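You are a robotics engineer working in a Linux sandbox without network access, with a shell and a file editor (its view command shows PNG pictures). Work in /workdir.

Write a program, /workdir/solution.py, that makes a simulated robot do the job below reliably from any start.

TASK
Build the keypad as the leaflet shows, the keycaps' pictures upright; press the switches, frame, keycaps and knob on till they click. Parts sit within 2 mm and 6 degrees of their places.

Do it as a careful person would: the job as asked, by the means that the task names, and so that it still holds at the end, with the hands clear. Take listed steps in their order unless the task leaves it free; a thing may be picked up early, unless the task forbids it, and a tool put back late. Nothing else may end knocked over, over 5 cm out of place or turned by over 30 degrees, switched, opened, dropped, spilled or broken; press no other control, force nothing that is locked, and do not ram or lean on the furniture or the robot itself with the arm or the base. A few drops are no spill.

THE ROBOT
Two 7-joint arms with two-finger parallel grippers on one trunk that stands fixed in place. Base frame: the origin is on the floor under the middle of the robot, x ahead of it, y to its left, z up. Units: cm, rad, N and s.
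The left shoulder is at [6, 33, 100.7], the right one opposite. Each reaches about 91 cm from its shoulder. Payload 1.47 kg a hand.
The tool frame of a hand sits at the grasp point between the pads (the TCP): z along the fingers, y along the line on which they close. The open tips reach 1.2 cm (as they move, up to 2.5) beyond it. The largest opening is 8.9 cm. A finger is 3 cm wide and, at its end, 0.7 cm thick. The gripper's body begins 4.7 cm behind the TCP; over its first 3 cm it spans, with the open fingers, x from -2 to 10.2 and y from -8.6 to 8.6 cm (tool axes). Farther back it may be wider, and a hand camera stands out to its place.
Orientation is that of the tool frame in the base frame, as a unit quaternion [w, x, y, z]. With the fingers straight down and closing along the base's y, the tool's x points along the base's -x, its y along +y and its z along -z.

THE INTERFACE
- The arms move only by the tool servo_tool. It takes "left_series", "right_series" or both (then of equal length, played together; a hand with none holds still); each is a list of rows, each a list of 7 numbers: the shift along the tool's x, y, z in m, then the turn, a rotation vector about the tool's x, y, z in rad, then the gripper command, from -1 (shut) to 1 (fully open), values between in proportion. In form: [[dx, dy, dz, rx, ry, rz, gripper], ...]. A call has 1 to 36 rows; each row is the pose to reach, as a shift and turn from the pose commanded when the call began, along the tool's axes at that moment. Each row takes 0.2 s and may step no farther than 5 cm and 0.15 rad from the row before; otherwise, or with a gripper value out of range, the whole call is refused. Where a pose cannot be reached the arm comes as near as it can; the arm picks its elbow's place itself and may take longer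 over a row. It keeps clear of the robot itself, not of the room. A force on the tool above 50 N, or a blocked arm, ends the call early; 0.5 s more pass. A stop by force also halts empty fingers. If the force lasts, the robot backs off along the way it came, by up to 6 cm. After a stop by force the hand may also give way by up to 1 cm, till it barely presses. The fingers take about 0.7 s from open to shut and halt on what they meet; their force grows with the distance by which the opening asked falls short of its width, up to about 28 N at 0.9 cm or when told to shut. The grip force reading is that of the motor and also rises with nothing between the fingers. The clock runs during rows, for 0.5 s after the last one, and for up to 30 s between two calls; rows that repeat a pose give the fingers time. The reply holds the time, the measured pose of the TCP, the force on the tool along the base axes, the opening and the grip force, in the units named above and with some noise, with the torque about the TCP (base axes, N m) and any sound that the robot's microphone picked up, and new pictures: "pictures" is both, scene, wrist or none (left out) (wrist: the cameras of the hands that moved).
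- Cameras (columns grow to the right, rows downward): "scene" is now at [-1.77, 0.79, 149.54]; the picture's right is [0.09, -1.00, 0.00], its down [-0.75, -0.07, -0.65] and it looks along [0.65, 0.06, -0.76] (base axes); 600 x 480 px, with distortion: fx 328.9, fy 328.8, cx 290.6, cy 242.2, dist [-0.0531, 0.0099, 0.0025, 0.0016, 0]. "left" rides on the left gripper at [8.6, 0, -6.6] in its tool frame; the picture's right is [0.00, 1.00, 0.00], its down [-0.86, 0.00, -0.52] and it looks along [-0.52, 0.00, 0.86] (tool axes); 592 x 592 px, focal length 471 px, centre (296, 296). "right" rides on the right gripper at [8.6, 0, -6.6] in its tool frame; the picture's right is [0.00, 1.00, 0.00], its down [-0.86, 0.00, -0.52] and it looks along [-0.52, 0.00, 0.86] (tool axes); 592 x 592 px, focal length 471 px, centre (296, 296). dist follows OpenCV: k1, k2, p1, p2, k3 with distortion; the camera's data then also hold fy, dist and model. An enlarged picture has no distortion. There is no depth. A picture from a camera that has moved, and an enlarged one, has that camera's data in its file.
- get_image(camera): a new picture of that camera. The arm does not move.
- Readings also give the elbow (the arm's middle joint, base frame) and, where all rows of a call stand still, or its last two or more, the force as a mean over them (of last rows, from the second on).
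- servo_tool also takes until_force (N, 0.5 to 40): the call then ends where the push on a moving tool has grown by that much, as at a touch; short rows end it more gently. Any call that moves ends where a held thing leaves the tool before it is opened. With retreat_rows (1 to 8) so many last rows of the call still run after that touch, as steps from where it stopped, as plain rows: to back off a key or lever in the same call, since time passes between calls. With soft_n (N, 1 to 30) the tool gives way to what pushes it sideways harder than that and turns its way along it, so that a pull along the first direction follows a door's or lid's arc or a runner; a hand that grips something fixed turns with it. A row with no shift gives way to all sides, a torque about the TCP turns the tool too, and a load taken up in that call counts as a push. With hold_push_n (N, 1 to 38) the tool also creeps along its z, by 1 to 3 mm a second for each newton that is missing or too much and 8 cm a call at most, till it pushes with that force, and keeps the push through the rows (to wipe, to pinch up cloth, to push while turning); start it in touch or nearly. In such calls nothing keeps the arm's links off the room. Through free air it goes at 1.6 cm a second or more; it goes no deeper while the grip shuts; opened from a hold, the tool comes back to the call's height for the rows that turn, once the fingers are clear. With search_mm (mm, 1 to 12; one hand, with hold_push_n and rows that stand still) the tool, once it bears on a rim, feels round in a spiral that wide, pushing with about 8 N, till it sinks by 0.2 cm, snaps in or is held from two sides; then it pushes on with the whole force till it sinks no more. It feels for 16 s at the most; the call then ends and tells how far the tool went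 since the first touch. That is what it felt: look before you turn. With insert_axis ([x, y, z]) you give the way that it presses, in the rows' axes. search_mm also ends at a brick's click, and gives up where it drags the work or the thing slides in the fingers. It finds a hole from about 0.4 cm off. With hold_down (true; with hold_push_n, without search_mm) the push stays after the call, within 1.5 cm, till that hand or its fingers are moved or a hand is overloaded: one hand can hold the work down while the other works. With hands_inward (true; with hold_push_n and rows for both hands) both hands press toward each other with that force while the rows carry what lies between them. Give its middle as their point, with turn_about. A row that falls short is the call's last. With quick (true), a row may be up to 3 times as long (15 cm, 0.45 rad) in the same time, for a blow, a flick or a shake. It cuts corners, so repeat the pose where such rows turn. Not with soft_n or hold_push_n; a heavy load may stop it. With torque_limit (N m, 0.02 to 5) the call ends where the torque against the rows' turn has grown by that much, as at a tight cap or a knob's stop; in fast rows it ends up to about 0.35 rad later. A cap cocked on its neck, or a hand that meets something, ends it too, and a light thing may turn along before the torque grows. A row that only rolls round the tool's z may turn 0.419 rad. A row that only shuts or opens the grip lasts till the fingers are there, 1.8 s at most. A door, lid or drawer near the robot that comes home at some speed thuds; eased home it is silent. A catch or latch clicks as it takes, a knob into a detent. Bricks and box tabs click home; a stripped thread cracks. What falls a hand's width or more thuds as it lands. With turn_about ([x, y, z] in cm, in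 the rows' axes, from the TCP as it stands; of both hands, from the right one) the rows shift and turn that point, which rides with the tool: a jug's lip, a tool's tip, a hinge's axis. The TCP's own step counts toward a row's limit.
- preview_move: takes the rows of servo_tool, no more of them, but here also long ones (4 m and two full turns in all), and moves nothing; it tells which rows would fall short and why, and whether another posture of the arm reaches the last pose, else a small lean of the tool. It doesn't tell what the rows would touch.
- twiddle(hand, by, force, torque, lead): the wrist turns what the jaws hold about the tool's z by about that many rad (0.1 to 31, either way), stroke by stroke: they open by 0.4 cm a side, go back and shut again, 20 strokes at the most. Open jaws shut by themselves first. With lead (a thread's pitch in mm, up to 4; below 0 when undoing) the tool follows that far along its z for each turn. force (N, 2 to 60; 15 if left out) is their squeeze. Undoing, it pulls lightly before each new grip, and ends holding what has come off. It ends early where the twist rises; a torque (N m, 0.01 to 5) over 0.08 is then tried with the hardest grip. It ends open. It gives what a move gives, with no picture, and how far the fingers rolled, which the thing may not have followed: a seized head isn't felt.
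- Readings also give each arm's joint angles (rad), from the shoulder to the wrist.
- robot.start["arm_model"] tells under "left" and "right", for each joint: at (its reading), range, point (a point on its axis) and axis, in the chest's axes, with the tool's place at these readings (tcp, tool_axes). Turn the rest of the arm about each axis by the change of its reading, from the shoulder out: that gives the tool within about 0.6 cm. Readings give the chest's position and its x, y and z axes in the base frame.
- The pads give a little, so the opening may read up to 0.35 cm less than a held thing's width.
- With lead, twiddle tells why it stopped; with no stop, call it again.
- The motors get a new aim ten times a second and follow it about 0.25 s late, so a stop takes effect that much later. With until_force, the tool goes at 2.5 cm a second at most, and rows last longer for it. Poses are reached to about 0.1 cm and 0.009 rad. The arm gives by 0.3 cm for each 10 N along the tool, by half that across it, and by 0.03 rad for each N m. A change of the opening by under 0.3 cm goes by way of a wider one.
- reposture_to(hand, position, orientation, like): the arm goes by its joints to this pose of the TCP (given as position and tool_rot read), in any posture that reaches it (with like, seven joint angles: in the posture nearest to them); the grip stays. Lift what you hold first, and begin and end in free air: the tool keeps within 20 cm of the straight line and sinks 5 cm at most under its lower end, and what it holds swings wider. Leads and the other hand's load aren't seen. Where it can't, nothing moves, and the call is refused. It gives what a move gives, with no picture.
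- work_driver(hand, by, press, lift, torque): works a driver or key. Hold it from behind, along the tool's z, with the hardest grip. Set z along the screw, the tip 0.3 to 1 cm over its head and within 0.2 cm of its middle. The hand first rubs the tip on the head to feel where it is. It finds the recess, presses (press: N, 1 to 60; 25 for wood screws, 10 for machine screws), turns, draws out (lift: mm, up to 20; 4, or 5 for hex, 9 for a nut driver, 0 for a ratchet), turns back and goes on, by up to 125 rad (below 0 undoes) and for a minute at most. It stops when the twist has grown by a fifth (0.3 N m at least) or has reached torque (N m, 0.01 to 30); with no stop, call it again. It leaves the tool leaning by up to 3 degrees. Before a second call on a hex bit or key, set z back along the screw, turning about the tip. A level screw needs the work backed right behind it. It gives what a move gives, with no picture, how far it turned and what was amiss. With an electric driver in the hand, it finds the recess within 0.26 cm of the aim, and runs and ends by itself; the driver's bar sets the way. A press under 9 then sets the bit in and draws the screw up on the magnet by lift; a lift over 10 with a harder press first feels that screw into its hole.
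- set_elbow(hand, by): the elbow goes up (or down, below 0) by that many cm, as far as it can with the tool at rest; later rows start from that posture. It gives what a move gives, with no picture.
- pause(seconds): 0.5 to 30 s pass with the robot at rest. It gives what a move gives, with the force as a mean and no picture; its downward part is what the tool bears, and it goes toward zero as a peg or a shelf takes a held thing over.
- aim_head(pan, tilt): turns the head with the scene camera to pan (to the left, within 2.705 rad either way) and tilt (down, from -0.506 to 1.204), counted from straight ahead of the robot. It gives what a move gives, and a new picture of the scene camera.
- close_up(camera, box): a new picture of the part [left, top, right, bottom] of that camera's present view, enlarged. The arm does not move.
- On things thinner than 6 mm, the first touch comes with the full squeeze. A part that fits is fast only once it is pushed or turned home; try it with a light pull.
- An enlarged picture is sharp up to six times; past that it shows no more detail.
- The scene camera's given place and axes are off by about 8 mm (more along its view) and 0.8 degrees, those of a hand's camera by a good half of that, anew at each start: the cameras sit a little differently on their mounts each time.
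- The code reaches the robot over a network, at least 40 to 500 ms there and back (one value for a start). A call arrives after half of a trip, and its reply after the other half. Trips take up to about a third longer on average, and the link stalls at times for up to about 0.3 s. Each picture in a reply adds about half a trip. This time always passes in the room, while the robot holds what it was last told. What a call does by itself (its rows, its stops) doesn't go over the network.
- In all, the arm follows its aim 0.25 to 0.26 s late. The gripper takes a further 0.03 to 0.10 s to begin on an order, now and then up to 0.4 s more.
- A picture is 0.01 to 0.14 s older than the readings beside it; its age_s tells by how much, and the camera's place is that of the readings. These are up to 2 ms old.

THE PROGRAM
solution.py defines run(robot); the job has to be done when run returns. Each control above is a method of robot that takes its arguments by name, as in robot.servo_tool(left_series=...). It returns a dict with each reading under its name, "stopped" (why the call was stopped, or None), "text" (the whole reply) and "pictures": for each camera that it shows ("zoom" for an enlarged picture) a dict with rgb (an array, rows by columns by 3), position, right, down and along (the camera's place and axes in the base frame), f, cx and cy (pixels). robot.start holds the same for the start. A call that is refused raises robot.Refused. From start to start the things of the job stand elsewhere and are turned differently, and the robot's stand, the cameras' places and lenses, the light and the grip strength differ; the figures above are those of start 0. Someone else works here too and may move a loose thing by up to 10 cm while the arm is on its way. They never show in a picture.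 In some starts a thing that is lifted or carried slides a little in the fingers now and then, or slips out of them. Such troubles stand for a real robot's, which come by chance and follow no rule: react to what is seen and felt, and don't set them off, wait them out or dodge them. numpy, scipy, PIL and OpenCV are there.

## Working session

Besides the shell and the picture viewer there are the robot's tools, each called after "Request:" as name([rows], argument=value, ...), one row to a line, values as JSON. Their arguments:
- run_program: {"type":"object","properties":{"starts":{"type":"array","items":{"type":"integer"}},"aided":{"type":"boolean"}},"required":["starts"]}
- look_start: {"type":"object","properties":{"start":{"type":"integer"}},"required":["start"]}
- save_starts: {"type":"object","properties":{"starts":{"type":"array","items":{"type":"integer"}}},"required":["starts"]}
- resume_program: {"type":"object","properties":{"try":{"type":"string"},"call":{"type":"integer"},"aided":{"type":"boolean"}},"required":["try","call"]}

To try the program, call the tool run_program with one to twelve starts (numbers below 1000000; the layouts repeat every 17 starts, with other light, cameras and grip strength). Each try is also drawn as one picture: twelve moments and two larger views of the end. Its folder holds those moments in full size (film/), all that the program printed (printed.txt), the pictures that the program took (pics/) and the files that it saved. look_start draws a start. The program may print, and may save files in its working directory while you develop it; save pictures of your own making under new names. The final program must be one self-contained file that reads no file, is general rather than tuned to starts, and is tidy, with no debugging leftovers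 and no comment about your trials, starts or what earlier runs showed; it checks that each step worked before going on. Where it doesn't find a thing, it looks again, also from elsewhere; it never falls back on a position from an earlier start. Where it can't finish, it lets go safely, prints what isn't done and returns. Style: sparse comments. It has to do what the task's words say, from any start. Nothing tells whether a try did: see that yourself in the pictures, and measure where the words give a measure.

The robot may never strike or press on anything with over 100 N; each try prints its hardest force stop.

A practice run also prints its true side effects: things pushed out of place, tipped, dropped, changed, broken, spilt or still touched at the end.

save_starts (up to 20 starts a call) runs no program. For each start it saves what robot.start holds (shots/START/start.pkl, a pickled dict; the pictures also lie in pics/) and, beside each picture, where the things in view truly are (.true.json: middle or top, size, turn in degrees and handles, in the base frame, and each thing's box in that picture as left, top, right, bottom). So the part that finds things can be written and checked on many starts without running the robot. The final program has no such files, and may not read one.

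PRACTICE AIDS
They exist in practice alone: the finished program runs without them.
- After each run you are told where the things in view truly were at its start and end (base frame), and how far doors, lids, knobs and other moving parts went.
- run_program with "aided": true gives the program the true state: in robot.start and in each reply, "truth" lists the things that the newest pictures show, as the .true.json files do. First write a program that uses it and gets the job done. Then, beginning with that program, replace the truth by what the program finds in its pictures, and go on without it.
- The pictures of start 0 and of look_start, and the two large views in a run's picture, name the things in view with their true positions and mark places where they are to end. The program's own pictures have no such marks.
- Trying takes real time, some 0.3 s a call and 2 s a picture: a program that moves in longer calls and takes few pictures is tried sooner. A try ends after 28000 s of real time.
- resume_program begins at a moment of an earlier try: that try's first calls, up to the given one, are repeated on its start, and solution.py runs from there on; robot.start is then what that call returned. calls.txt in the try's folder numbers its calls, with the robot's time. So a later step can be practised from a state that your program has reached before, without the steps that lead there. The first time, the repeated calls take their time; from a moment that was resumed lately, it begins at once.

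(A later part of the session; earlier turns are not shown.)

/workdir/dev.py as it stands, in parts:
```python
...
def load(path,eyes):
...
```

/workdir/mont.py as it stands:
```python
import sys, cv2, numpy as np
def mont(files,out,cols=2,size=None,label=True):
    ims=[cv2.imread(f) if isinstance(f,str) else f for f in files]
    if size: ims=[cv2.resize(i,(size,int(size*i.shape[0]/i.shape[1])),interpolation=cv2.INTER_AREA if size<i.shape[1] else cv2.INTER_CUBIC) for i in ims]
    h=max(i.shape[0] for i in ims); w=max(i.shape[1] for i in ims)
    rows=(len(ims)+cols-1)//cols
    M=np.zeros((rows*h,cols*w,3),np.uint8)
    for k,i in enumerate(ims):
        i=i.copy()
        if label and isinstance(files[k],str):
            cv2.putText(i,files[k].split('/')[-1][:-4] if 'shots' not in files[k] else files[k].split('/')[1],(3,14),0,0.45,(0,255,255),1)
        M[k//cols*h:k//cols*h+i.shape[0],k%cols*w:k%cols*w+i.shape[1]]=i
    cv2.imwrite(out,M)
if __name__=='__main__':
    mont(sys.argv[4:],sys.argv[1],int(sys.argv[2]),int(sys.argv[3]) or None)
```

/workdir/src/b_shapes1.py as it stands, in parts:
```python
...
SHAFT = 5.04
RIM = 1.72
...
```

```bash
cd /workdir && head -30 runs/017_start0/printed.txt | cut -c1-260; ls runs/017_start0/pics/*.png | wc -l; python3 mont.py v/a.png 4 480 $(ls runs/017_start0/pics/*.png | tail -12)
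```

```text
found [61.622 27.96  73.8  ] rv[  0.   0. -83.] 0.9892621901871144
width 1.2
in hand [ 0.056  0.02  -0.074] rv[ 0.   -0.34  0.07] 0.9636845144721651
case [62.735  7.596 72.   ] rv[  0.     0.   -56.83] 0.8826544264525068
True
[-0.024  0.041  1.4  ] rv[-0.21  0.1   0.05] [ 0.8 -0.4  0.4] None
   truth [('circuit board', [62.7, 7.7, 74.6], -57.0, 0, [73.4, 75.8])]
   truth [('keypad case', [62.7, 7.6, 72.9], -57.0, 0, [72.0, 73.7]), ('circuit board', [62.7, 7.6, 73.9], -57.0, 0, [72.7, 75.0])]
found [69.058 28.871 73.8  ] rv[  0.     0.   -83.12] 0.9889705882352942
width 3.59
in hand [-0.005  0.009 -0.067] rv[-0.    0.32  0.04] 0.868421052631579
case [62.702  7.605 72.   ] rv[  0.     0.   -56.88] 0.901819109263801
True
False [-0.038  0.011  1.893] rv[-0.15  0.11  0.11]
   truth [('keypad case', [62.7, 7.6, 72.9], -57.0, 0, [72.0, 73.7]), ('brass plate', [62.7, 7.6, 73.6], -57.0, 0, [73.4, 73.7])]
seated [0.044 0.048 1.595] rv[ 0.   -0.62  0.1 ] 0.8713334921528312
59
found [51.162  0.89  72.   ] rv[  -0.     -0.   -120.41] 0.9191469138669394
width 1.57
in hand [0.133 0.115 0.125] rv[-0.02 -4.06  0.65] 0.6688821623771112
case [62.729  7.622 72.   ] rv[  0.    0.  -56.9] 1.2447673518590102e-21
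True 76
3 [-0.009 -0.02   0.574] rv[-0.    0.08  0.2 ] [ 1.6 -1.7  0.2]
8 [-0.009 -0.02   0.334] rv[-0.    0.08  0.2 ] [ 0.7 -1.2 -0.5]
   # 79 servo_tool heard: snap
14 [-0.034  0.027  0.161] rv[ 0.09 -0.13 -0.32] [-2.6 -1.3 10.5]
   truth [('key switch', [59.8, 11.9, 74.1], 33.0, 4, [73.2, 74.9])]
press 2 [ 0.821 -0.007  1.64 ] rv[  -0.16   -0.09 -179.98] [-0.9 -0.6  1.1]
press 6 [0.909 0.054 1.64 ] rv[  -0.16   -0.09 -179.98] [-0.4  0.5  0.7]
press 12 [0.811 0.039 1.58 ] rv[  0.01  -0.4  179.92] [-0.8 -0.1  1.9]
22
```

View /workdir/v/a.png

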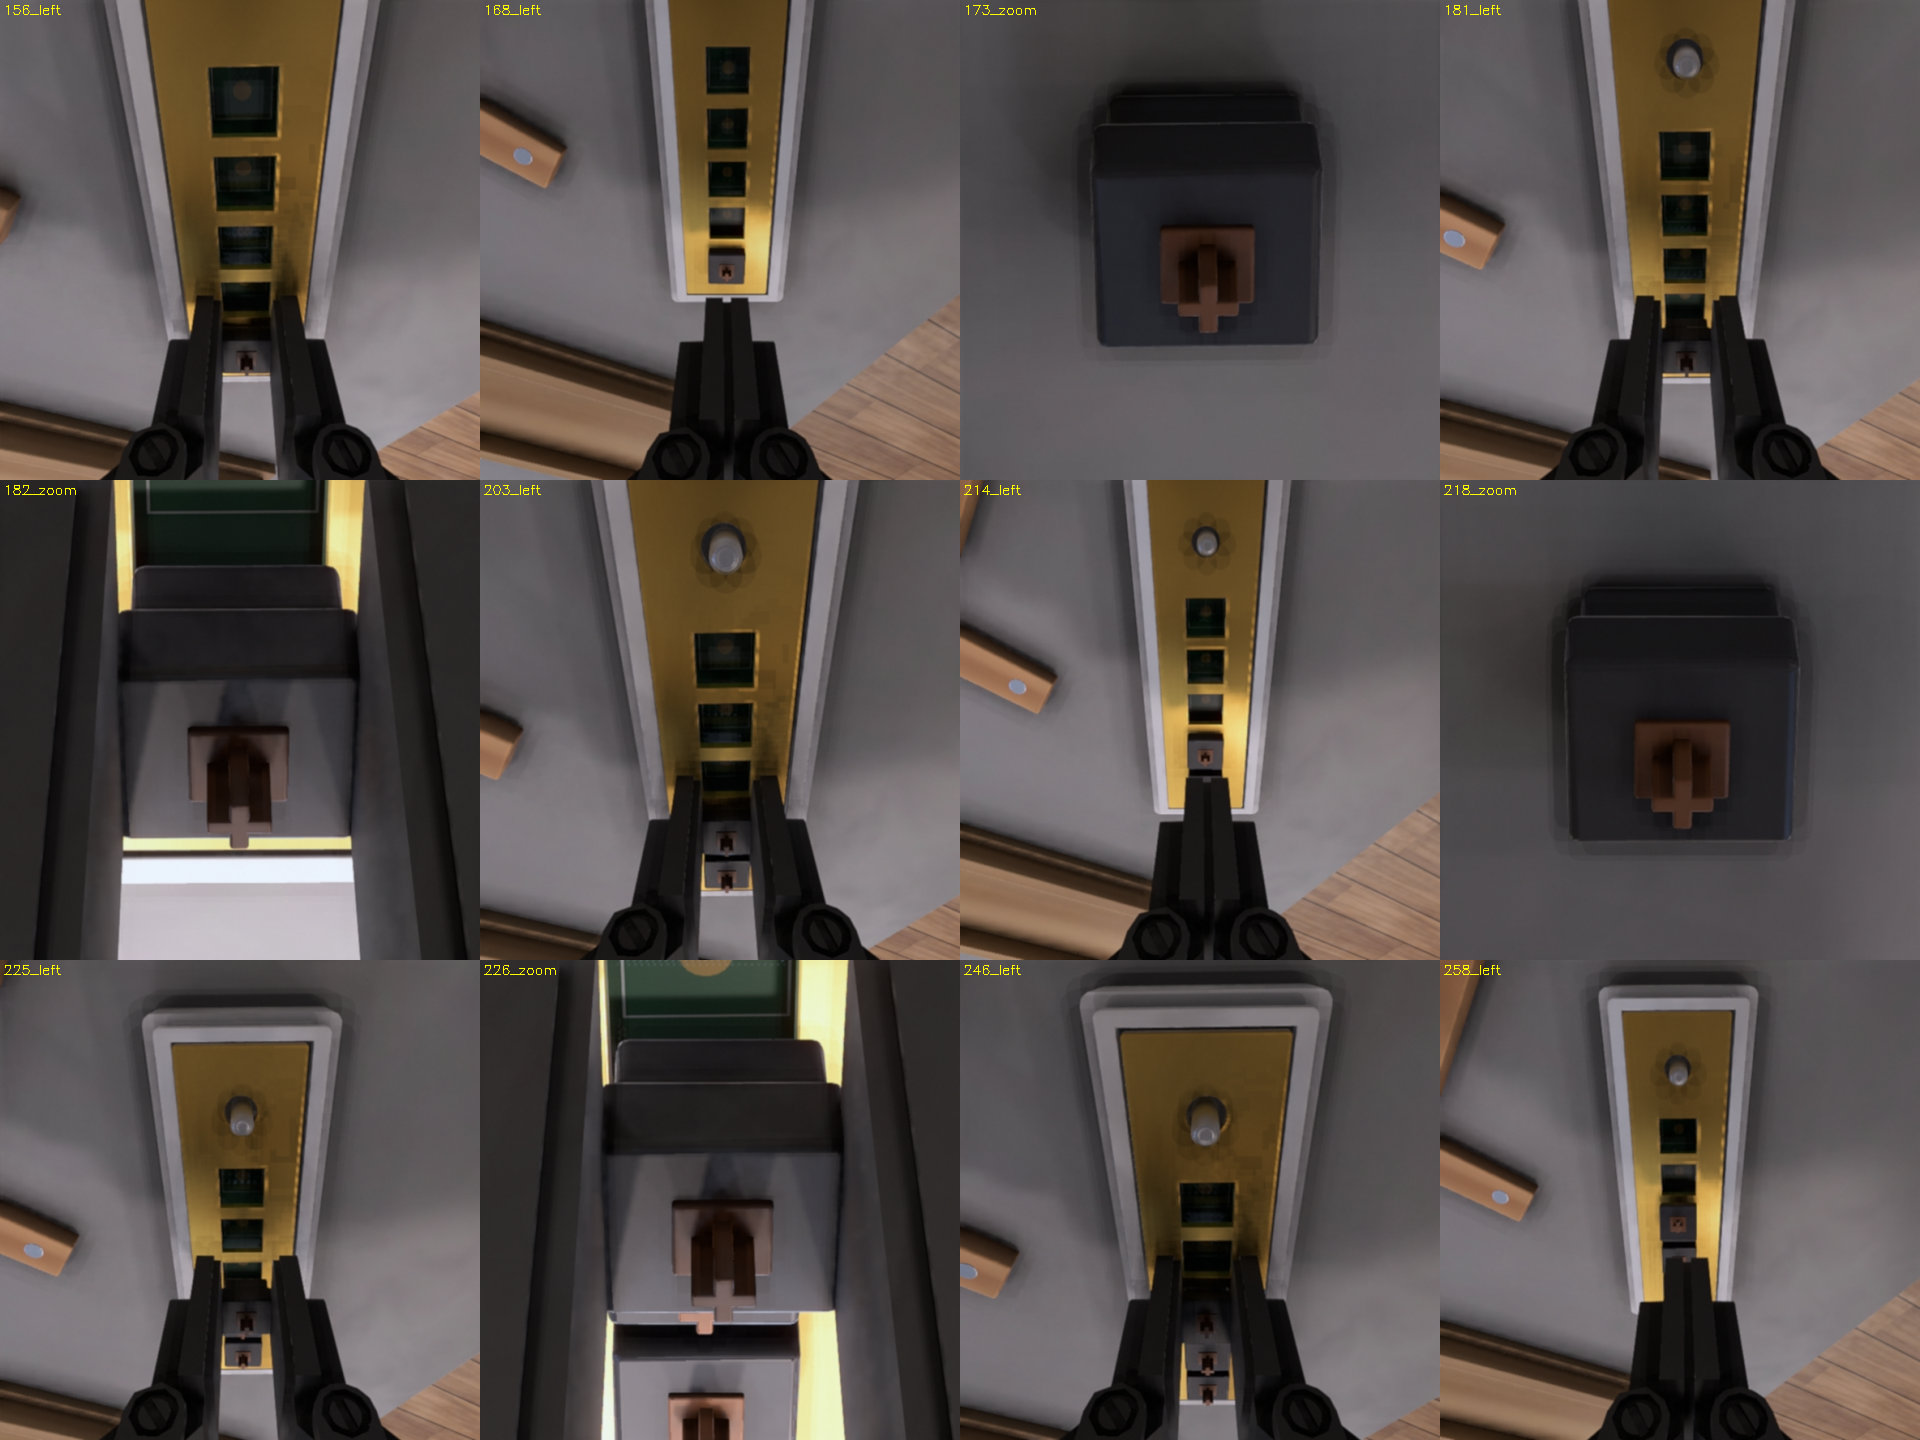

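```bash
cd /workdir
python3 - <<'E'
import pickle
L=pickle.load(open('/workdir/runs/017_start0/log.pkl','rb'))
for k,kw,r in L:
    if 'heard' in r['text']: print({a:b for a,b in r.items() if not a.startswith(('left','right','chest','text','truth'))}); break
E
cat dev.py; python3 mont.py v/a.png 4 480 shots/1/pics/000_left.png shots/1/pics/000_right.png shots/7/pics/000_left.png shots/7/pics/000_right.png shots/13/pics/000_left.png shots/13/pics/000_right.png shots/15/pics/000_left.png shots/15/pics/000_right.png; cat shots/1/pics/000_left.true.json | head -c 700
```

```text
{'stopped': None, 'time_s': 183.0, 'head pan, tilt': [0.094, 0.857], 'heard': 'snap', 'pictures': {}}
import pickle, numpy as np, cv2, sys
np.set_printoptions(precision=3,suppress=True,linewidth=170)
from mont import mont
for f in ('a_geom','b_shapes0','c_vision'): exec(open(f'/workdir/src/{f}.py').read())
class Eye:
    def __init__(s): s.mount=MOUNT.copy()
def toolT(r,h):
    q=r[h+'_tool_rot']; T=np.eye(4); T[:3,:3]=Rotation.from_quat([q[1],q[2],q[3],q[0]]).as_matrix(); T[:3,3]=r[h+'_position']; return T
def load(path,eyes):
    out=[];last=None
    for k,kw,r in pickle.load(open(path,'rb')):
        if 'left_position' in r: last=r
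        for c,p in r.get('pictures',{}).items():
            h=kw['camera'] if c=='zoom' else c
            if h=='scene': continue
            v=View(p,toolT(last,h),last[h+'_grip_width'],eyes[h]); v.tag=kw.get('tag'); v.hand=h; v.pic=p; out.append(v)
    return out
def draw(v,items,k=1,gain=None):
    im=v.rgb[:,:,::-1].astype(np.float32); im=np.clip(im*(gain or 110/im.mean()),0,255).astype(np.uint8)
    im=cv2.resize(im,None,fx=k,fy=k,interpolation=cv2.INTER_CUBIC)
    for sh,T,*o in items:
        e=Edges(sh,T,v,0.1,o[0] if o else ())
        for u in e.uv: cv2.circle(im,tuple(np.rint(((u+.5)*k-.5)*8).astype(int)),7,(0,0,255),-1,cv2.LINE_AA,3)
    return im
def joint(make,dims,T,views,eye=None,fixed=(),it=5,freedoms=(0,1,2,5),spread=0.05):
    names=[k for k in dims if k not in fixed]
    for i in range(it):
        sh=make(dims); sets=[]
        for v in views:
            Tv=fit(sh,T,[v],(0,1,5,2),reach=0.25 if i<2 else 0.1)[0] if eye else T
            e=Edges(sh,Tv,v,0.3)
            if not e.count: continue
            idx=[np.abs(sh.points-p).sum(1).argmin() for p in e.P]
            fd,w=e.match(np.zeros(e.count),spread*(1.5 if i<2 else 0.7)); sets.append((e,idx,fd,w/(1+(fd/(0.03 if eye else spread))**2)))
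        D=[]
        for k in names:
            s2=make({**dims,k:dims[k]+1e-5}); assert len(s2.points)==len(sh.points); D.append((s2.points-sh.points)/1e-5)
        D=np.array(D).reshape(len(names),len(sh.points),3); n=len(names); nf=len(freedoms)
        def res(x):
            P=sh.points+np.tensordot(x[:n],D,1); Tn=T@nudge(x[n:n+nf],freedoms); o=[x[:n]*0.02]
            for e,idx,fd,w in sets:
                e.P=P[idx]; cam=e.view.cam@pose(x[-6:-3],x[-3:]) if eye else None
                o.append((e.offsets(Tn,cam)-fd)*np.sqrt(w))
            return np.concatenate(o)
        s=least_squares(res,np.zeros(n+nf+(6 if eye else 0)),loss='linear' if eye else 'cauchy',f_scale=0.02); x=s.x
        for k,d in zip(names,x): dims[k]+=d
        T=T@nudge(x[n:n+nf],freedoms)
        if eye: eye.mount=eye.mount@pose(x[-6:-3],x[-3:])
    print({k:round(float(v),3) for k,v in dims.items()},T[:3,3],np.degrees(yaw_of(T)),'mad',np.median(np.abs(s.fun)).round(4))
    if eye: d=inv(MOUNT)@eye.mount; print('mount',d[:3,3],rotvec(d))
    return T
{"time_s": 0.0, "things": [{"name": "keypad case", "centre": [70.0, -6.0, 72.9], "size": [15.1, 5.2, 1.8], "yaw": -90.0, "tilt": 0, "foot_top_z": [72.0, 73.7], "box": [26, 397, 197, 446]}, {"name": "damping pad", "centre": [57.4, 18.1, 73.9], "size": [12.8, 2.6, 0.2], "yaw": -88.0, "tilt": 0, "foot_top_z": [73.8, 74.0], "box": [300, 306, 463, 337]}, {"name": "circuit board", "centre": [64.4, 18.3, 74.9], "size": [12.9, 2.6, 2.2], "yaw": -88.0, "tilt": 0, "foot_top_z": [73.8, 76.0], "box": [301, 374, 450, 407]}, {"name": "brass plate", "centre": [71.9, 18.5, 73.9], "size": [13.7, 3.6, 0.3], "yaw": -88.0, "tilt": 0, "foot_top_z": [73.8, 74.1], "box": [298, 431, 444, 461]}, {"name": "key switch
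```

View /workdir/v/a.png

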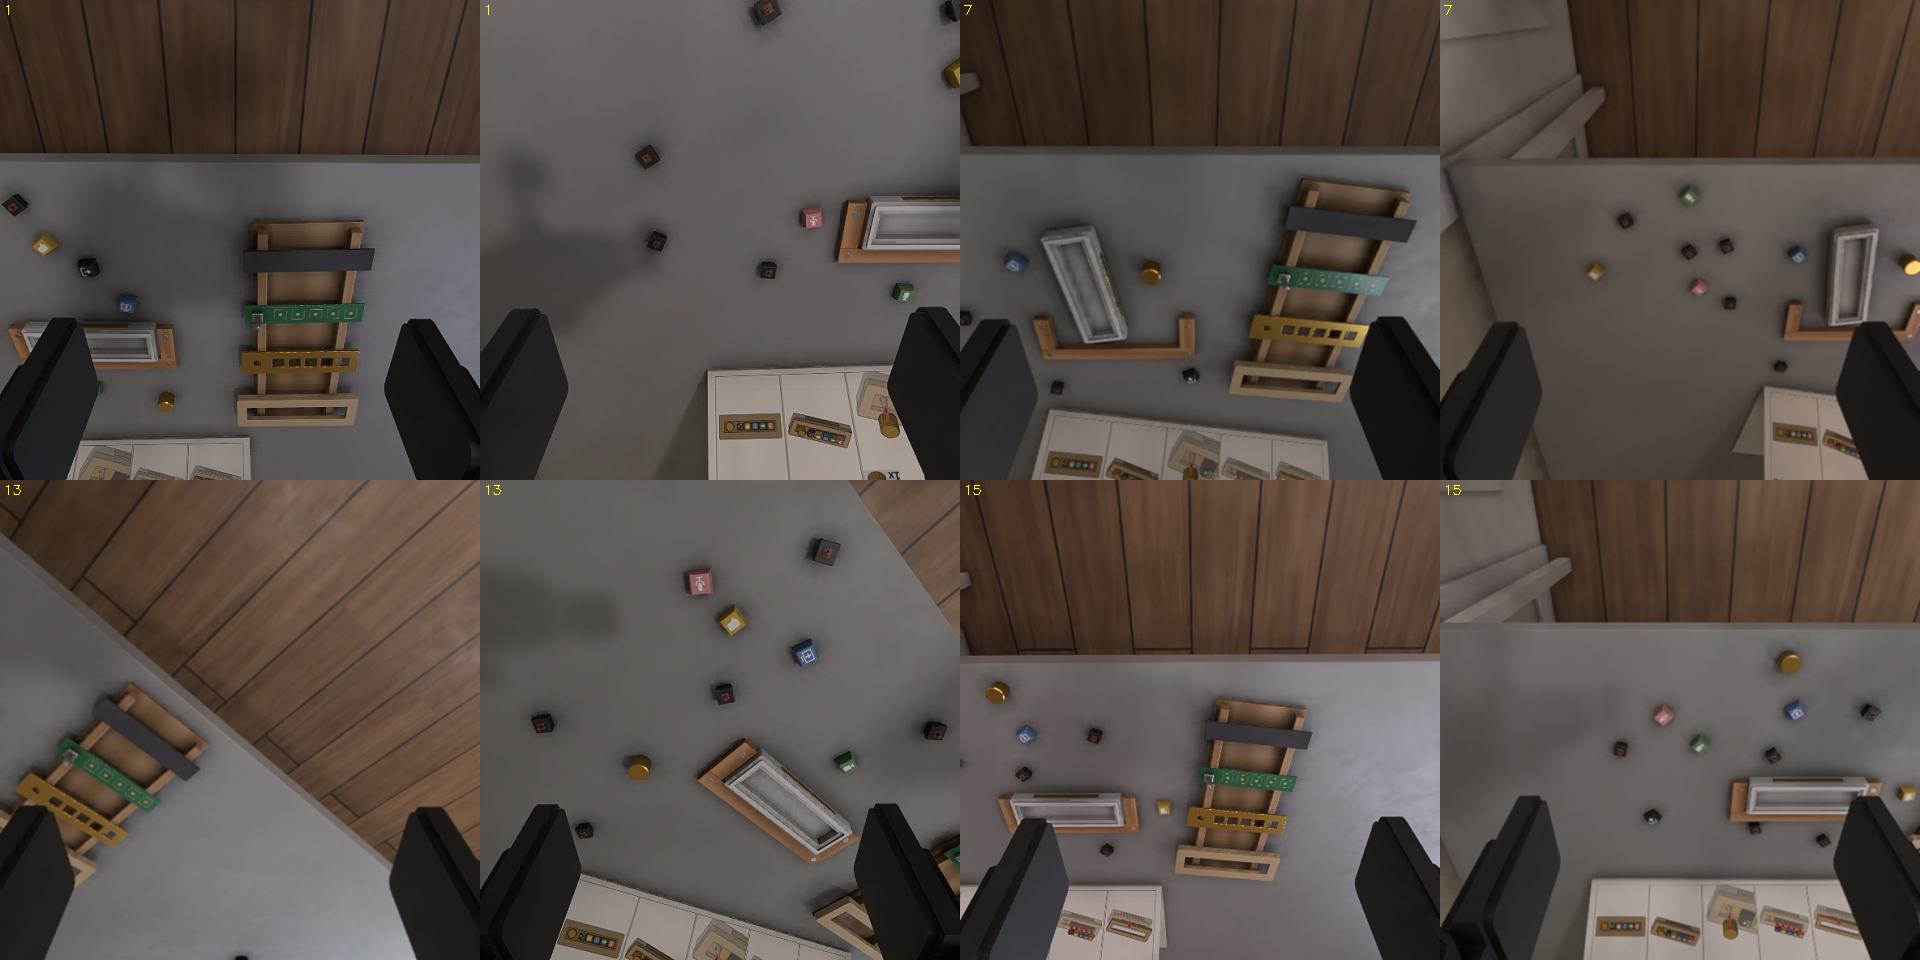

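```bash
cd /workdir; ls; wc -l src/*
```

```text
b0.sh
ba0.py
dev.py
exp.py
exp1.py
exp2.py
exp3.py
expc.py
icons.pkl
k1.py
k2.py
k3.py
m2.py
m3.py
m4.py
m5.py
meas.py
mont.py
mountL0.pkl
mountR0.pkl
pics
runs
shots
solution.py
src
start0
v
wall.py
   61 src/a_geom.py
   58 src/b_shapes0.py
   79 src/b_shapes1.py
   47 src/base0.py
  181 src/c_vision.py
  215 src/d_hand.py
   20 src/x_rec.py
  661 total
```

```bash
cd /workdir; cat src/a_geom.py src/b_shapes0.py src/b_shapes1.py
```

```text
"""Builds the keypad of the leaflet. Units: cm, rad, N. Poses are 4x4 matrices in the base frame."""
import itertools

import cv2
import numpy as np
from scipy.ndimage import gaussian_filter1d
from scipy.optimize import least_squares
from scipy.spatial.transform import Rotation

UP = np.array([0.0, 0.0, 1.0])


class Trouble(Exception):
    """A step did not work."""


# ---------------------------------------------------------------- geometry

def pose(p=(0, 0, 0), rv=(0, 0, 0)):
    T = np.eye(4)
    T[:3, :3] = Rotation.from_rotvec(rv).as_matrix()
    T[:3, 3] = p
    return T


def flat(x, y, z, yaw=0.0):
    return pose((x, y, z), (0, 0, yaw))


def shift(x=0.0, y=0.0, z=0.0):
    return pose((x, y, z))


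def inv(T):
    return np.linalg.inv(T)


def apply(T, P):
    return np.asarray(P, float) @ T[:3, :3].T + T[:3, 3]


def rotvec(T):
    return Rotation.from_matrix(T[:3, :3]).as_rotvec()


def yaw_of(T):
    return float(np.arctan2(T[1, 0], T[0, 0]))


def wrap(a, period=2 * np.pi):
    return (a + period / 2) % period - period / 2


def heading(a):
    return np.array([np.cos(a), np.sin(a), 0.0])


def norm(v, axis=None):
    return np.linalg.norm(v, axis=axis)


# ---------------------------------------------------------------- shapes

def block(length, width, z0, z1, x=0.0, y=0.0, taper=0.0):
    """A box as planes (normal, offset); its sides lean in by taper over its height."""
    k = taper / (z1 - z0)
    return np.array([[1, 0, k, x + length / 2 + k * z0], [-1, 0, k, length / 2 - x + k * z0],
                     [0, 1, k, y + width / 2 + k * z0], [0, -1, k, width / 2 - y + k * z0],
                     [0, 0, 1, z1], [0, 0, -1, -z0]], float)


def walls(outer, inner, z0, z1):
    (L, W), (l, w) = outer, inner
    return ([block(L, (W - w) / 2, z0, z1, y=s * (W + w) / 4) for s in (-1, 1)]
            + [block((L - l) / 2, W, z0, z1, x=s * (L + l) / 4) for s in (-1, 1)])


def post(radius, z0, z1, x=0.0):
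    sides = [[np.cos(a), np.sin(a), 0, radius + x * np.cos(a)] for a in np.arange(24) * np.pi / 12]
    return np.array(sides + [[0, 0, 1, z1], [0, 0, -1, -z0]])


def outline(corners, z, weight=1.0, trim=0.0):
    P = np.c_[np.array(corners, float), np.full(len(corners), z)]
    lines = []
    for a, b in zip(P, np.roll(P, -1, 0)):
        cut = (b - a) / norm(b - a) * trim
        lines.append((a + cut, b - cut, weight))
    return lines


def rectangle(length, width, z, x=0.0, weight=1.0, trim=0.06):
    corners = [(x + a * length / 2, b * width / 2) for a, b in ((1, 1), (-1, 1), (-1, -1), (1, -1))]
    lines = outline(corners, z, weight, trim)
    # The few points on the ends of a long part must fix its place lengthwise.
    return [(a, b, w * (2.5 if k % 2 and length > 2.5 * width else 1)) for k, (a, b, w) in enumerate(lines)]


def circle(radius, z, x=0.0, weight=1.0, sides=16):
    r = radius / np.cos(np.pi / sides)
    return outline([(x + r * np.cos(a), r * np.sin(a)) for a in np.arange(sides) * 2 * np.pi / sides], z, weight)


class Shape:
    """Edges to look for and solids that hide them. The origin is under the middle, x along the keypad."""

    def __init__(self, lines, solids, spacing):
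        points, tangents, weights = [], [], []
        for a, b, weight in lines:
            n = max(1, round(norm(b - a) / spacing))
            for k in range(n):
                points.append(a + (b - a) * (k + 0.5) / n)
                tangents.append((b - a) / norm(b - a))
                weights.append(weight)
        self.points, self.tangents, self.weights = np.array(points), np.array(tangents), np.array(weights, float)
        self.solids, self.spacing = solids, spacing
        self.radius = float(np.abs(self.points[:, :2]).max())


KEYS = [-5.10 + 1.905 * k for k in range(5)]
SHAFT = 5.04
RIM = 1.72

# Outlines of the keycaps' pictures in tenths of a mm, upright, in the leaflet's order from left to right.
ICONS = {
    "microphone": [[(0, -10), (-10, -6), (-15, 3), (-15, 40), (-10, 49), (0, 52), (10, 49), (15, 40), (15, 3), (10, -6)],
                   [(-23, -53), (-23, -45), (-4, -45), (-4, -29), (-28, -17), (-35, 9), (-27, 11), (-21, -12), (0, -21),
                    (21, -12), (27, 11), (35, 9), (28, -17), (4, -29), (4, -45), (23, -45), (23, -53)]],
    "camera": [[(-52, -21), (-52, 21), (-46, 27), (14, 27), (20, 21), (20, -21), (14, -27), (-46, -27)],
               [(20, 0), (53, 26), (53, -26)]],
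    "screen": [[(-53, -32), (-53, 47), (53, 47), (53, -32)], [(-45, -24), (-45, 39), (45, 39), (45, -24)],
               [(-7, -18), (-7, 4), (-24, 4), (0, 33), (24, 4), (7, 4), (7, -18)],
               [(-26, -52), (-26, -43), (26, -43), (26, -52)]],
    "chat": [[(-34, -49), (-31, -20), (-44, -16), (-50, -5), (-50, 31), (-45, 42), (-34, 46), (34, 46), (45, 42),
              (50, 31), (50, -5), (45, -16), (34, -20), (-1, -20)]],
    "exit": [[(19, -29), (19, -6), (-18, -6), (-18, 6), (19, 6), (19, 29), (55, 0)],
             [(-48, -52), (-48, 52), (1, 52), (1, 42), (-38, 42), (-38, -42), (1, -42), (1, -52)]],
}
CAP_TOP = 1.14


def case_shape():
    lines = (rectangle(15.11, 5.2, 1.44, trim=0.4, weight=0.6) + rectangle(15.05, 5.1, 0, trim=0.4, weight=0.4)
             + rectangle(14.5, 4.6, RIM, trim=0.2) + rectangle(13.81, 3.72, RIM)
             + rectangle(12.99, 2.7, 1.45) + rectangle(12.99, 2.7, 0.51, weight=0.3))
    solids = (walls((15.11, 5.2), (13.81, 3.72), 0.1, 1.44) + walls((14.5, 4.6), (13.81, 3.72), 0, RIM)
              + walls((13.9, 3.8), (12.99, 2.7), 0, 1.45) + [block(15.0, 5.05, 0, 0.51)])
    return Shape(lines, solids, 0.3)


def slab(length, width, height, lines=(), solids=()):
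    return Shape(rectangle(length, width, height) + rectangle(length, width, 0) + list(lines),
                 [block(length, width, 0, height), *solids], 0.3)


def board_shape():
    dots = sum((circle(0.205, 0.14, x, sides=8) for x in KEYS), [])
    encoder = rectangle(1.21, 1.22, 0.63, SHAFT) + circle(0.26, 2.2, SHAFT, sides=8)
    return slab(12.87, 2.6, 0.14, dots + encoder, [block(1.21, 1.22, 0, 0.63, SHAFT), post(0.3, 0, 2.15, SHAFT)])


def plate_shape():
    holes = sum((rectangle(1.41, 1.41, 0.26, x) for x in KEYS), []) + circle(0.43, 0.26, SHAFT, sides=12)
    return slab(13.67, 3.61, 0.26, holes)


def frame_shape():
    lines = (rectangle(15.26, 5.39, 0.9, trim=0.4) + rectangle(15.26, 5.39, 0, trim=0.4)
             + rectangle(12.77, 2.49, 0.9) + rectangle(12.77, 2.49, 0.37))
    return Shape(lines, walls((15.26, 5.39), (12.77, 2.49), 0.37, 0.9) + walls((15.26, 5.39), (14.7, 4.8), 0, 0.9), 0.3)


def switch_shape():
    a, b = 0.2, 0.06
    cross = [(a, b), (b, b), (b, a), (-b, a), (-b, b), (-a, b), (-a, -b), (-b, -b), (-b, -a), (b, -a), (b, -b), (a, -b)]
    lines = (rectangle(1.565, 1.565, 1.03, trim=0.12) + rectangle(1.565, 1.565, 0.5, trim=0.12, weight=0.6)
             + rectangle(1.35, 1.35, 0, trim=0.12, weight=0.6) + rectangle(0.647, 0.647, 1.13, weight=1.5)
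             + outline(cross, 1.61, 0.6))
    solids = [block(1.565, 1.565, 0.5, 1.03), block(1.35, 1.35, 0, 0.5), block(0.647, 0.647, 1, 1.13),
              block(2 * a, 2 * b, 1, 1.61), block(2 * b, 2 * a, 1, 1.61)]
    return Shape(lines, solids, 0.1)


def cap_shape(icon):
    lines = rectangle(1.85, 1.85, 0, trim=0.15) + rectangle(1.42, 1.42, CAP_TOP, trim=0.12, weight=0.6)
    for x, y in itertools.product((-1, 1), repeat=2):
        foot, knee, top = (np.array([x * r, y * r, z]) for r, z in ((0.9, 0.03), (0.9, 0.45), (0.71, CAP_TOP)))
        lines += [(foot, knee, 0.6), (knee, top, 0.6)]
    for corners in ICONS[icon]:
        lines += outline(np.array(corners) / 100, CAP_TOP, 1.5)
    return Shape(lines, [block(1.8, 1.8, 0.45, CAP_TOP, taper=0.2), block(1.8, 1.8, 0, 0.45)], 0.1)


def knob_shape():
    lines = circle(0.95, 1.75, sides=32) + circle(1.05, 1.64, sides=32) + circle(1.05, 0, sides=32)
    return Shape(lines, [post(1.03, 0, 1.64), post(0.93, 0, 1.75)], 0.1)
```

```bash
cd /workdir; cat src/c_vision.py
```

```text
# ---------------------------------------------------------------- pictures

MOUNT = np.array([[0, -0.8565, -0.5161, 8.6], [1, 0, 0, 0], [0, -0.5161, 0.8565, -6.6], [0, 0, 0, 1]])
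TX, TY, TZ, RX, RY, RZ = range(6)
PLANAR = (TX, TY, RZ)


def tip_length(width):
    return float(np.interp(width, [0, 1.8, 2.7, 3.6, 5.3, 7.1, 8.9], [2.46, 2.53, 2.5, 2.44, 2.24, 1.85, 1.24]))


def finger_solids(width):
    tip, w = tip_length(width), width / 2
    parts = []
    for s in (-1, 1):
        parts.append(block(3.2, 0.9, tip - 1.7, tip + 0.08, y=s * (w + 0.37)))
        parts.append(block(3.2, 1.9, tip - 4.2, tip - 1.2, y=s * (w + 0.87)))
        parts.append(block(4.0, 5.0, -6.0, tip - 3.4, y=s * (w + 2.4)))
    return parts


class View:
    """A picture of a hand's camera, with the pose of that hand."""

    def __init__(self, picture, tool, width, eye):
        self.rgb = np.ascontiguousarray(picture["rgb"])
        self.log = np.log(self.rgb.astype(np.float32) + 20)
        self.f = float(picture["f"])
        self.centre = np.array([picture["cx"], picture["cy"]], float) - 0.5
        self.tool, self.width, self.eye = tool, width, eye

    @property
    def cam(self):
        return self.tool @ self.eye.mount

    def project(self, P, cam=None):
        q = apply(inv(self.cam if cam is None else cam), P)
        depth = np.maximum(q[..., 2], 0.1)
        return self.centre + self.f * q[..., :2] / depth[..., None], depth

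    def sees(self, P, margin=3):
        uv, depth = self.project(P)
        h, w = self.rgb.shape[:2]
        ok = (uv > margin).all(1) & (uv[:, 0] < w - margin) & (uv[:, 1] < h - margin) & (depth > 2)
        return ok & ~hidden(apply(inv(self.tool), P), self.eye.mount[:3, 3], finger_solids(self.width))

    def sample(self, uv, image=None):
        image = self.rgb if image is None else image
        uv = np.asarray(uv, np.float32)
        grid = uv.reshape(uv.shape[0], -1, 2)
        out = cv2.remap(image, grid[..., 0], grid[..., 1], cv2.INTER_LINEAR, borderMode=cv2.BORDER_REPLICATE)
        return out.reshape(uv.shape[:-1] + image.shape[2:]).astype(np.float32)

    def colours(self, P):
        """Colours at those of the points that are in view."""
        P = np.asarray(P, float).reshape(-1, 3)
        P = P[self.sees(P)]
        return self.sample(self.project(P)[0]) if len(P) else np.zeros((0, 3), np.float32)

    def rectify(self, T, xs, ys):
        """The picture on the xy plane of T (rows along y), and where it is valid."""
        X, Y = np.meshgrid(xs, ys)
        P = apply(T, np.dstack([X, Y, np.zeros_like(X)]))
        uv, depth = self.project(P)
        shrink = self.f / np.median(depth) * (xs[1] - xs[0])
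        image = cv2.GaussianBlur(self.rgb, (0, 0), 0.4 * shrink) if shrink > 1.3 else self.rgb
        return self.sample(uv, image), self.sees(P.reshape(-1, 3), 1).reshape(X.shape)


def hidden(P, eye, solids):
    """Which of the points lie behind one of the convex solids."""
    out = np.zeros(len(P), bool)
    for planes in solids:
        outside = P @ planes[:, :3].T - planes[:, 3] + 0.012
        rate = (eye - P) @ planes[:, :3].T
        t = -outside / np.where(np.abs(rate) < 1e-9, 1e-9, rate)
        enter = np.where(rate <= -1e-9, t, 0).max(1)
        leave = np.where(rate > -1e-9, t, 1).min(1)
        out |= np.maximum(enter, 0) < np.minimum(leave, 1)
    return out


class Edges:
    """The visible edge points of a shape in a view, and the contrast found across each of them."""

    def __init__(self, shape, T, view, reach, others=(), smooth=0.0):
        cam = view.cam[:3, 3]
        P, along = shape.points, shape.tangents
        keep = view.sees(apply(T, P)) & ~hidden(P, apply(inv(T), cam), shape.solids)
        for other, To in others:
            keep &= ~hidden(apply(inv(To) @ T, P), apply(inv(To), cam), other.solids)
        uv, depth = view.project(apply(T, P))
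        tangent = view.project(apply(T, P + 0.01 * along))[0] - uv
        keep &= norm(tangent, 1) * depth / view.f > 0.003
        self.view, self.P, self.uv, self.weight = view, P[keep], uv[keep], shape.weights[keep]
        self.count = len(self.P)
        if not self.count:
            return
        tangent = tangent[keep] / norm(tangent[keep], 1)[:, None]
        self.normal = tangent[:, ::-1] * [-1, 1]
        self.scale = view.f / depth[keep]
        pixel = 1 / np.median(self.scale)
        blur = max(0.9 * pixel, 0.008, smooth)
        self.step = blur / 1.8
        half = int((reach + 2 * blur) / self.step) + 1
        self.d = np.arange(-half, half + 1) * self.step
        offsets = (self.d[None, :, None, None] * self.normal[:, None, None]
                   + np.linspace(-1, 1, 5)[None, None, :, None] * shape.spacing / 2.5 * tangent[:, None, None])
        profile = view.sample(self.uv[:, None, None] + offsets * self.scale[:, None, None, None], view.log).mean(2)
        self.contrast = norm(gaussian_filter1d(profile, 1.8, axis=1, order=1, mode="nearest"), 2) * 2.6
        self.pixel = pixel

    def offsets(self, T, cam=None):
        """How far, in cm across the edges, the points move in the picture if the shape is at T."""
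        return ((self.view.project(apply(T, self.P), cam)[0] - self.uv) * self.normal).sum(1) / self.scale

    def match(self, near, spread):
        """The best edge near the given offsets: its offset and its weight."""
        c = self.contrast
        peak = (c[:, 1:-1] >= c[:, :-2]) & (c[:, 1:-1] > c[:, 2:])
        merit = peak * np.sqrt(c[:, 1:-1]) * np.exp(-0.5 * ((self.d[1:-1] - near[:, None]) / spread) ** 2)
        k, i = merit.argmax(1) + 1, np.arange(self.count)
        a, b, e = c[i, k - 1], c[i, k], c[i, k + 1]
        found = self.d[k] + self.step * np.clip(0.5 * (a - e) / np.minimum(a - 2 * b + e, -1e-9), -0.5, 0.5)
        return found, np.clip((b - 0.02) / 0.12, 0, 1) * (merit.max(1) > 0)


def nudge(values, freedoms):
    twist = np.zeros(6)
    twist[list(freedoms)] = values
    return pose(twist[:3], twist[3:])


def fit(shape, T, views, freedoms=PLANAR, reach=0.3, others=(), pivot=None):
    """Moves the shape from T onto the pictures' edges; gives the pose and the share of edges that agree.

    The freedoms are those of the pivot's frame. The first three are searched, all are refined."""
    pivot = inv(T) @ pivot if pivot is not None else np.eye(4)

    def moved(T, values):
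        return T @ pivot @ nudge(values, freedoms) @ inv(pivot)

    def linearise(span, smooth=0.0):
        sets = [e for e in (Edges(shape, T, v, span, others, smooth) for v in views) if e.count]
        steps = np.eye(len(freedoms)) * 1e-3
        return sets, [np.array([e.offsets(moved(T, s)) for s in steps]).T / 1e-3 for e in sets]

    lever = np.array([1.0 if k < 3 else shape.radius for k in freedoms])
    while reach > 0.06:
        cell = reach / 6
        sets, slopes = linearise(2.2 * reach, 0.5 * cell)
        if not sets:
            return T, 0.0
        n = min(3, len(freedoms))
        grid = np.array(list(itertools.product(np.linspace(-reach, reach, 13), repeat=n))) / lever[:n]
        total = -0.015 * sum(e.weight.sum() for e in sets) * ((grid * lever[:n] / reach) ** 2).sum(1)
        for e, J in zip(sets, slopes):
            merit = e.contrast / (0.05 + e.contrast.max(1, keepdims=True)) * np.minimum(1, 0.3 + e.contrast / 0.2)
            k = np.clip(np.rint((grid @ J[:, :n].T - e.d[0]) / e.step).astype(int), 0, len(e.d) - 1)
            total += merit[np.arange(e.count), k] @ e.weight
        T = moved(T, np.r_[grid[total.argmax()], np.zeros(len(freedoms) - n)])
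        reach = reach / 3 if reach > 0.3 else 0
    agree = 0.0
    for spread in (0.06, 0.04, 0.03):
        sets, slopes = linearise(0.2)
        if sum(e.count for e in sets) < 12:
            return T, 0.0
        J, x = np.vstack(slopes), np.zeros(len(freedoms))
        worth = np.concatenate([e.weight for e in sets])
        pixel = np.concatenate([np.full(e.count, e.pixel) for e in sets])
        for _ in range(4):
            found, sure = np.hstack([e.match(j @ x, max(spread, 1.2 * e.pixel)) for e, j in zip(sets, slopes)])
            w = worth * sure / (1 + ((found - J @ x) / np.maximum(spread / 2, 0.6 * pixel)) ** 2)
            x = np.linalg.solve(J.T @ (J * w[:, None]) + 0.02 * np.diag(lever ** 2), J.T @ (w * found))
        T = moved(T, x)
        agree = np.average((np.abs(found - J @ x) < np.maximum(0.03, pixel)) * np.minimum(1, 2 * sure), weights=worth)
    J = (J / lever)[:, :3]
    weakest = np.linalg.eigvalsh(J.T @ (J * w[:, None]))[0]
    return T, float(agree * min(1, weakest / 2))
```

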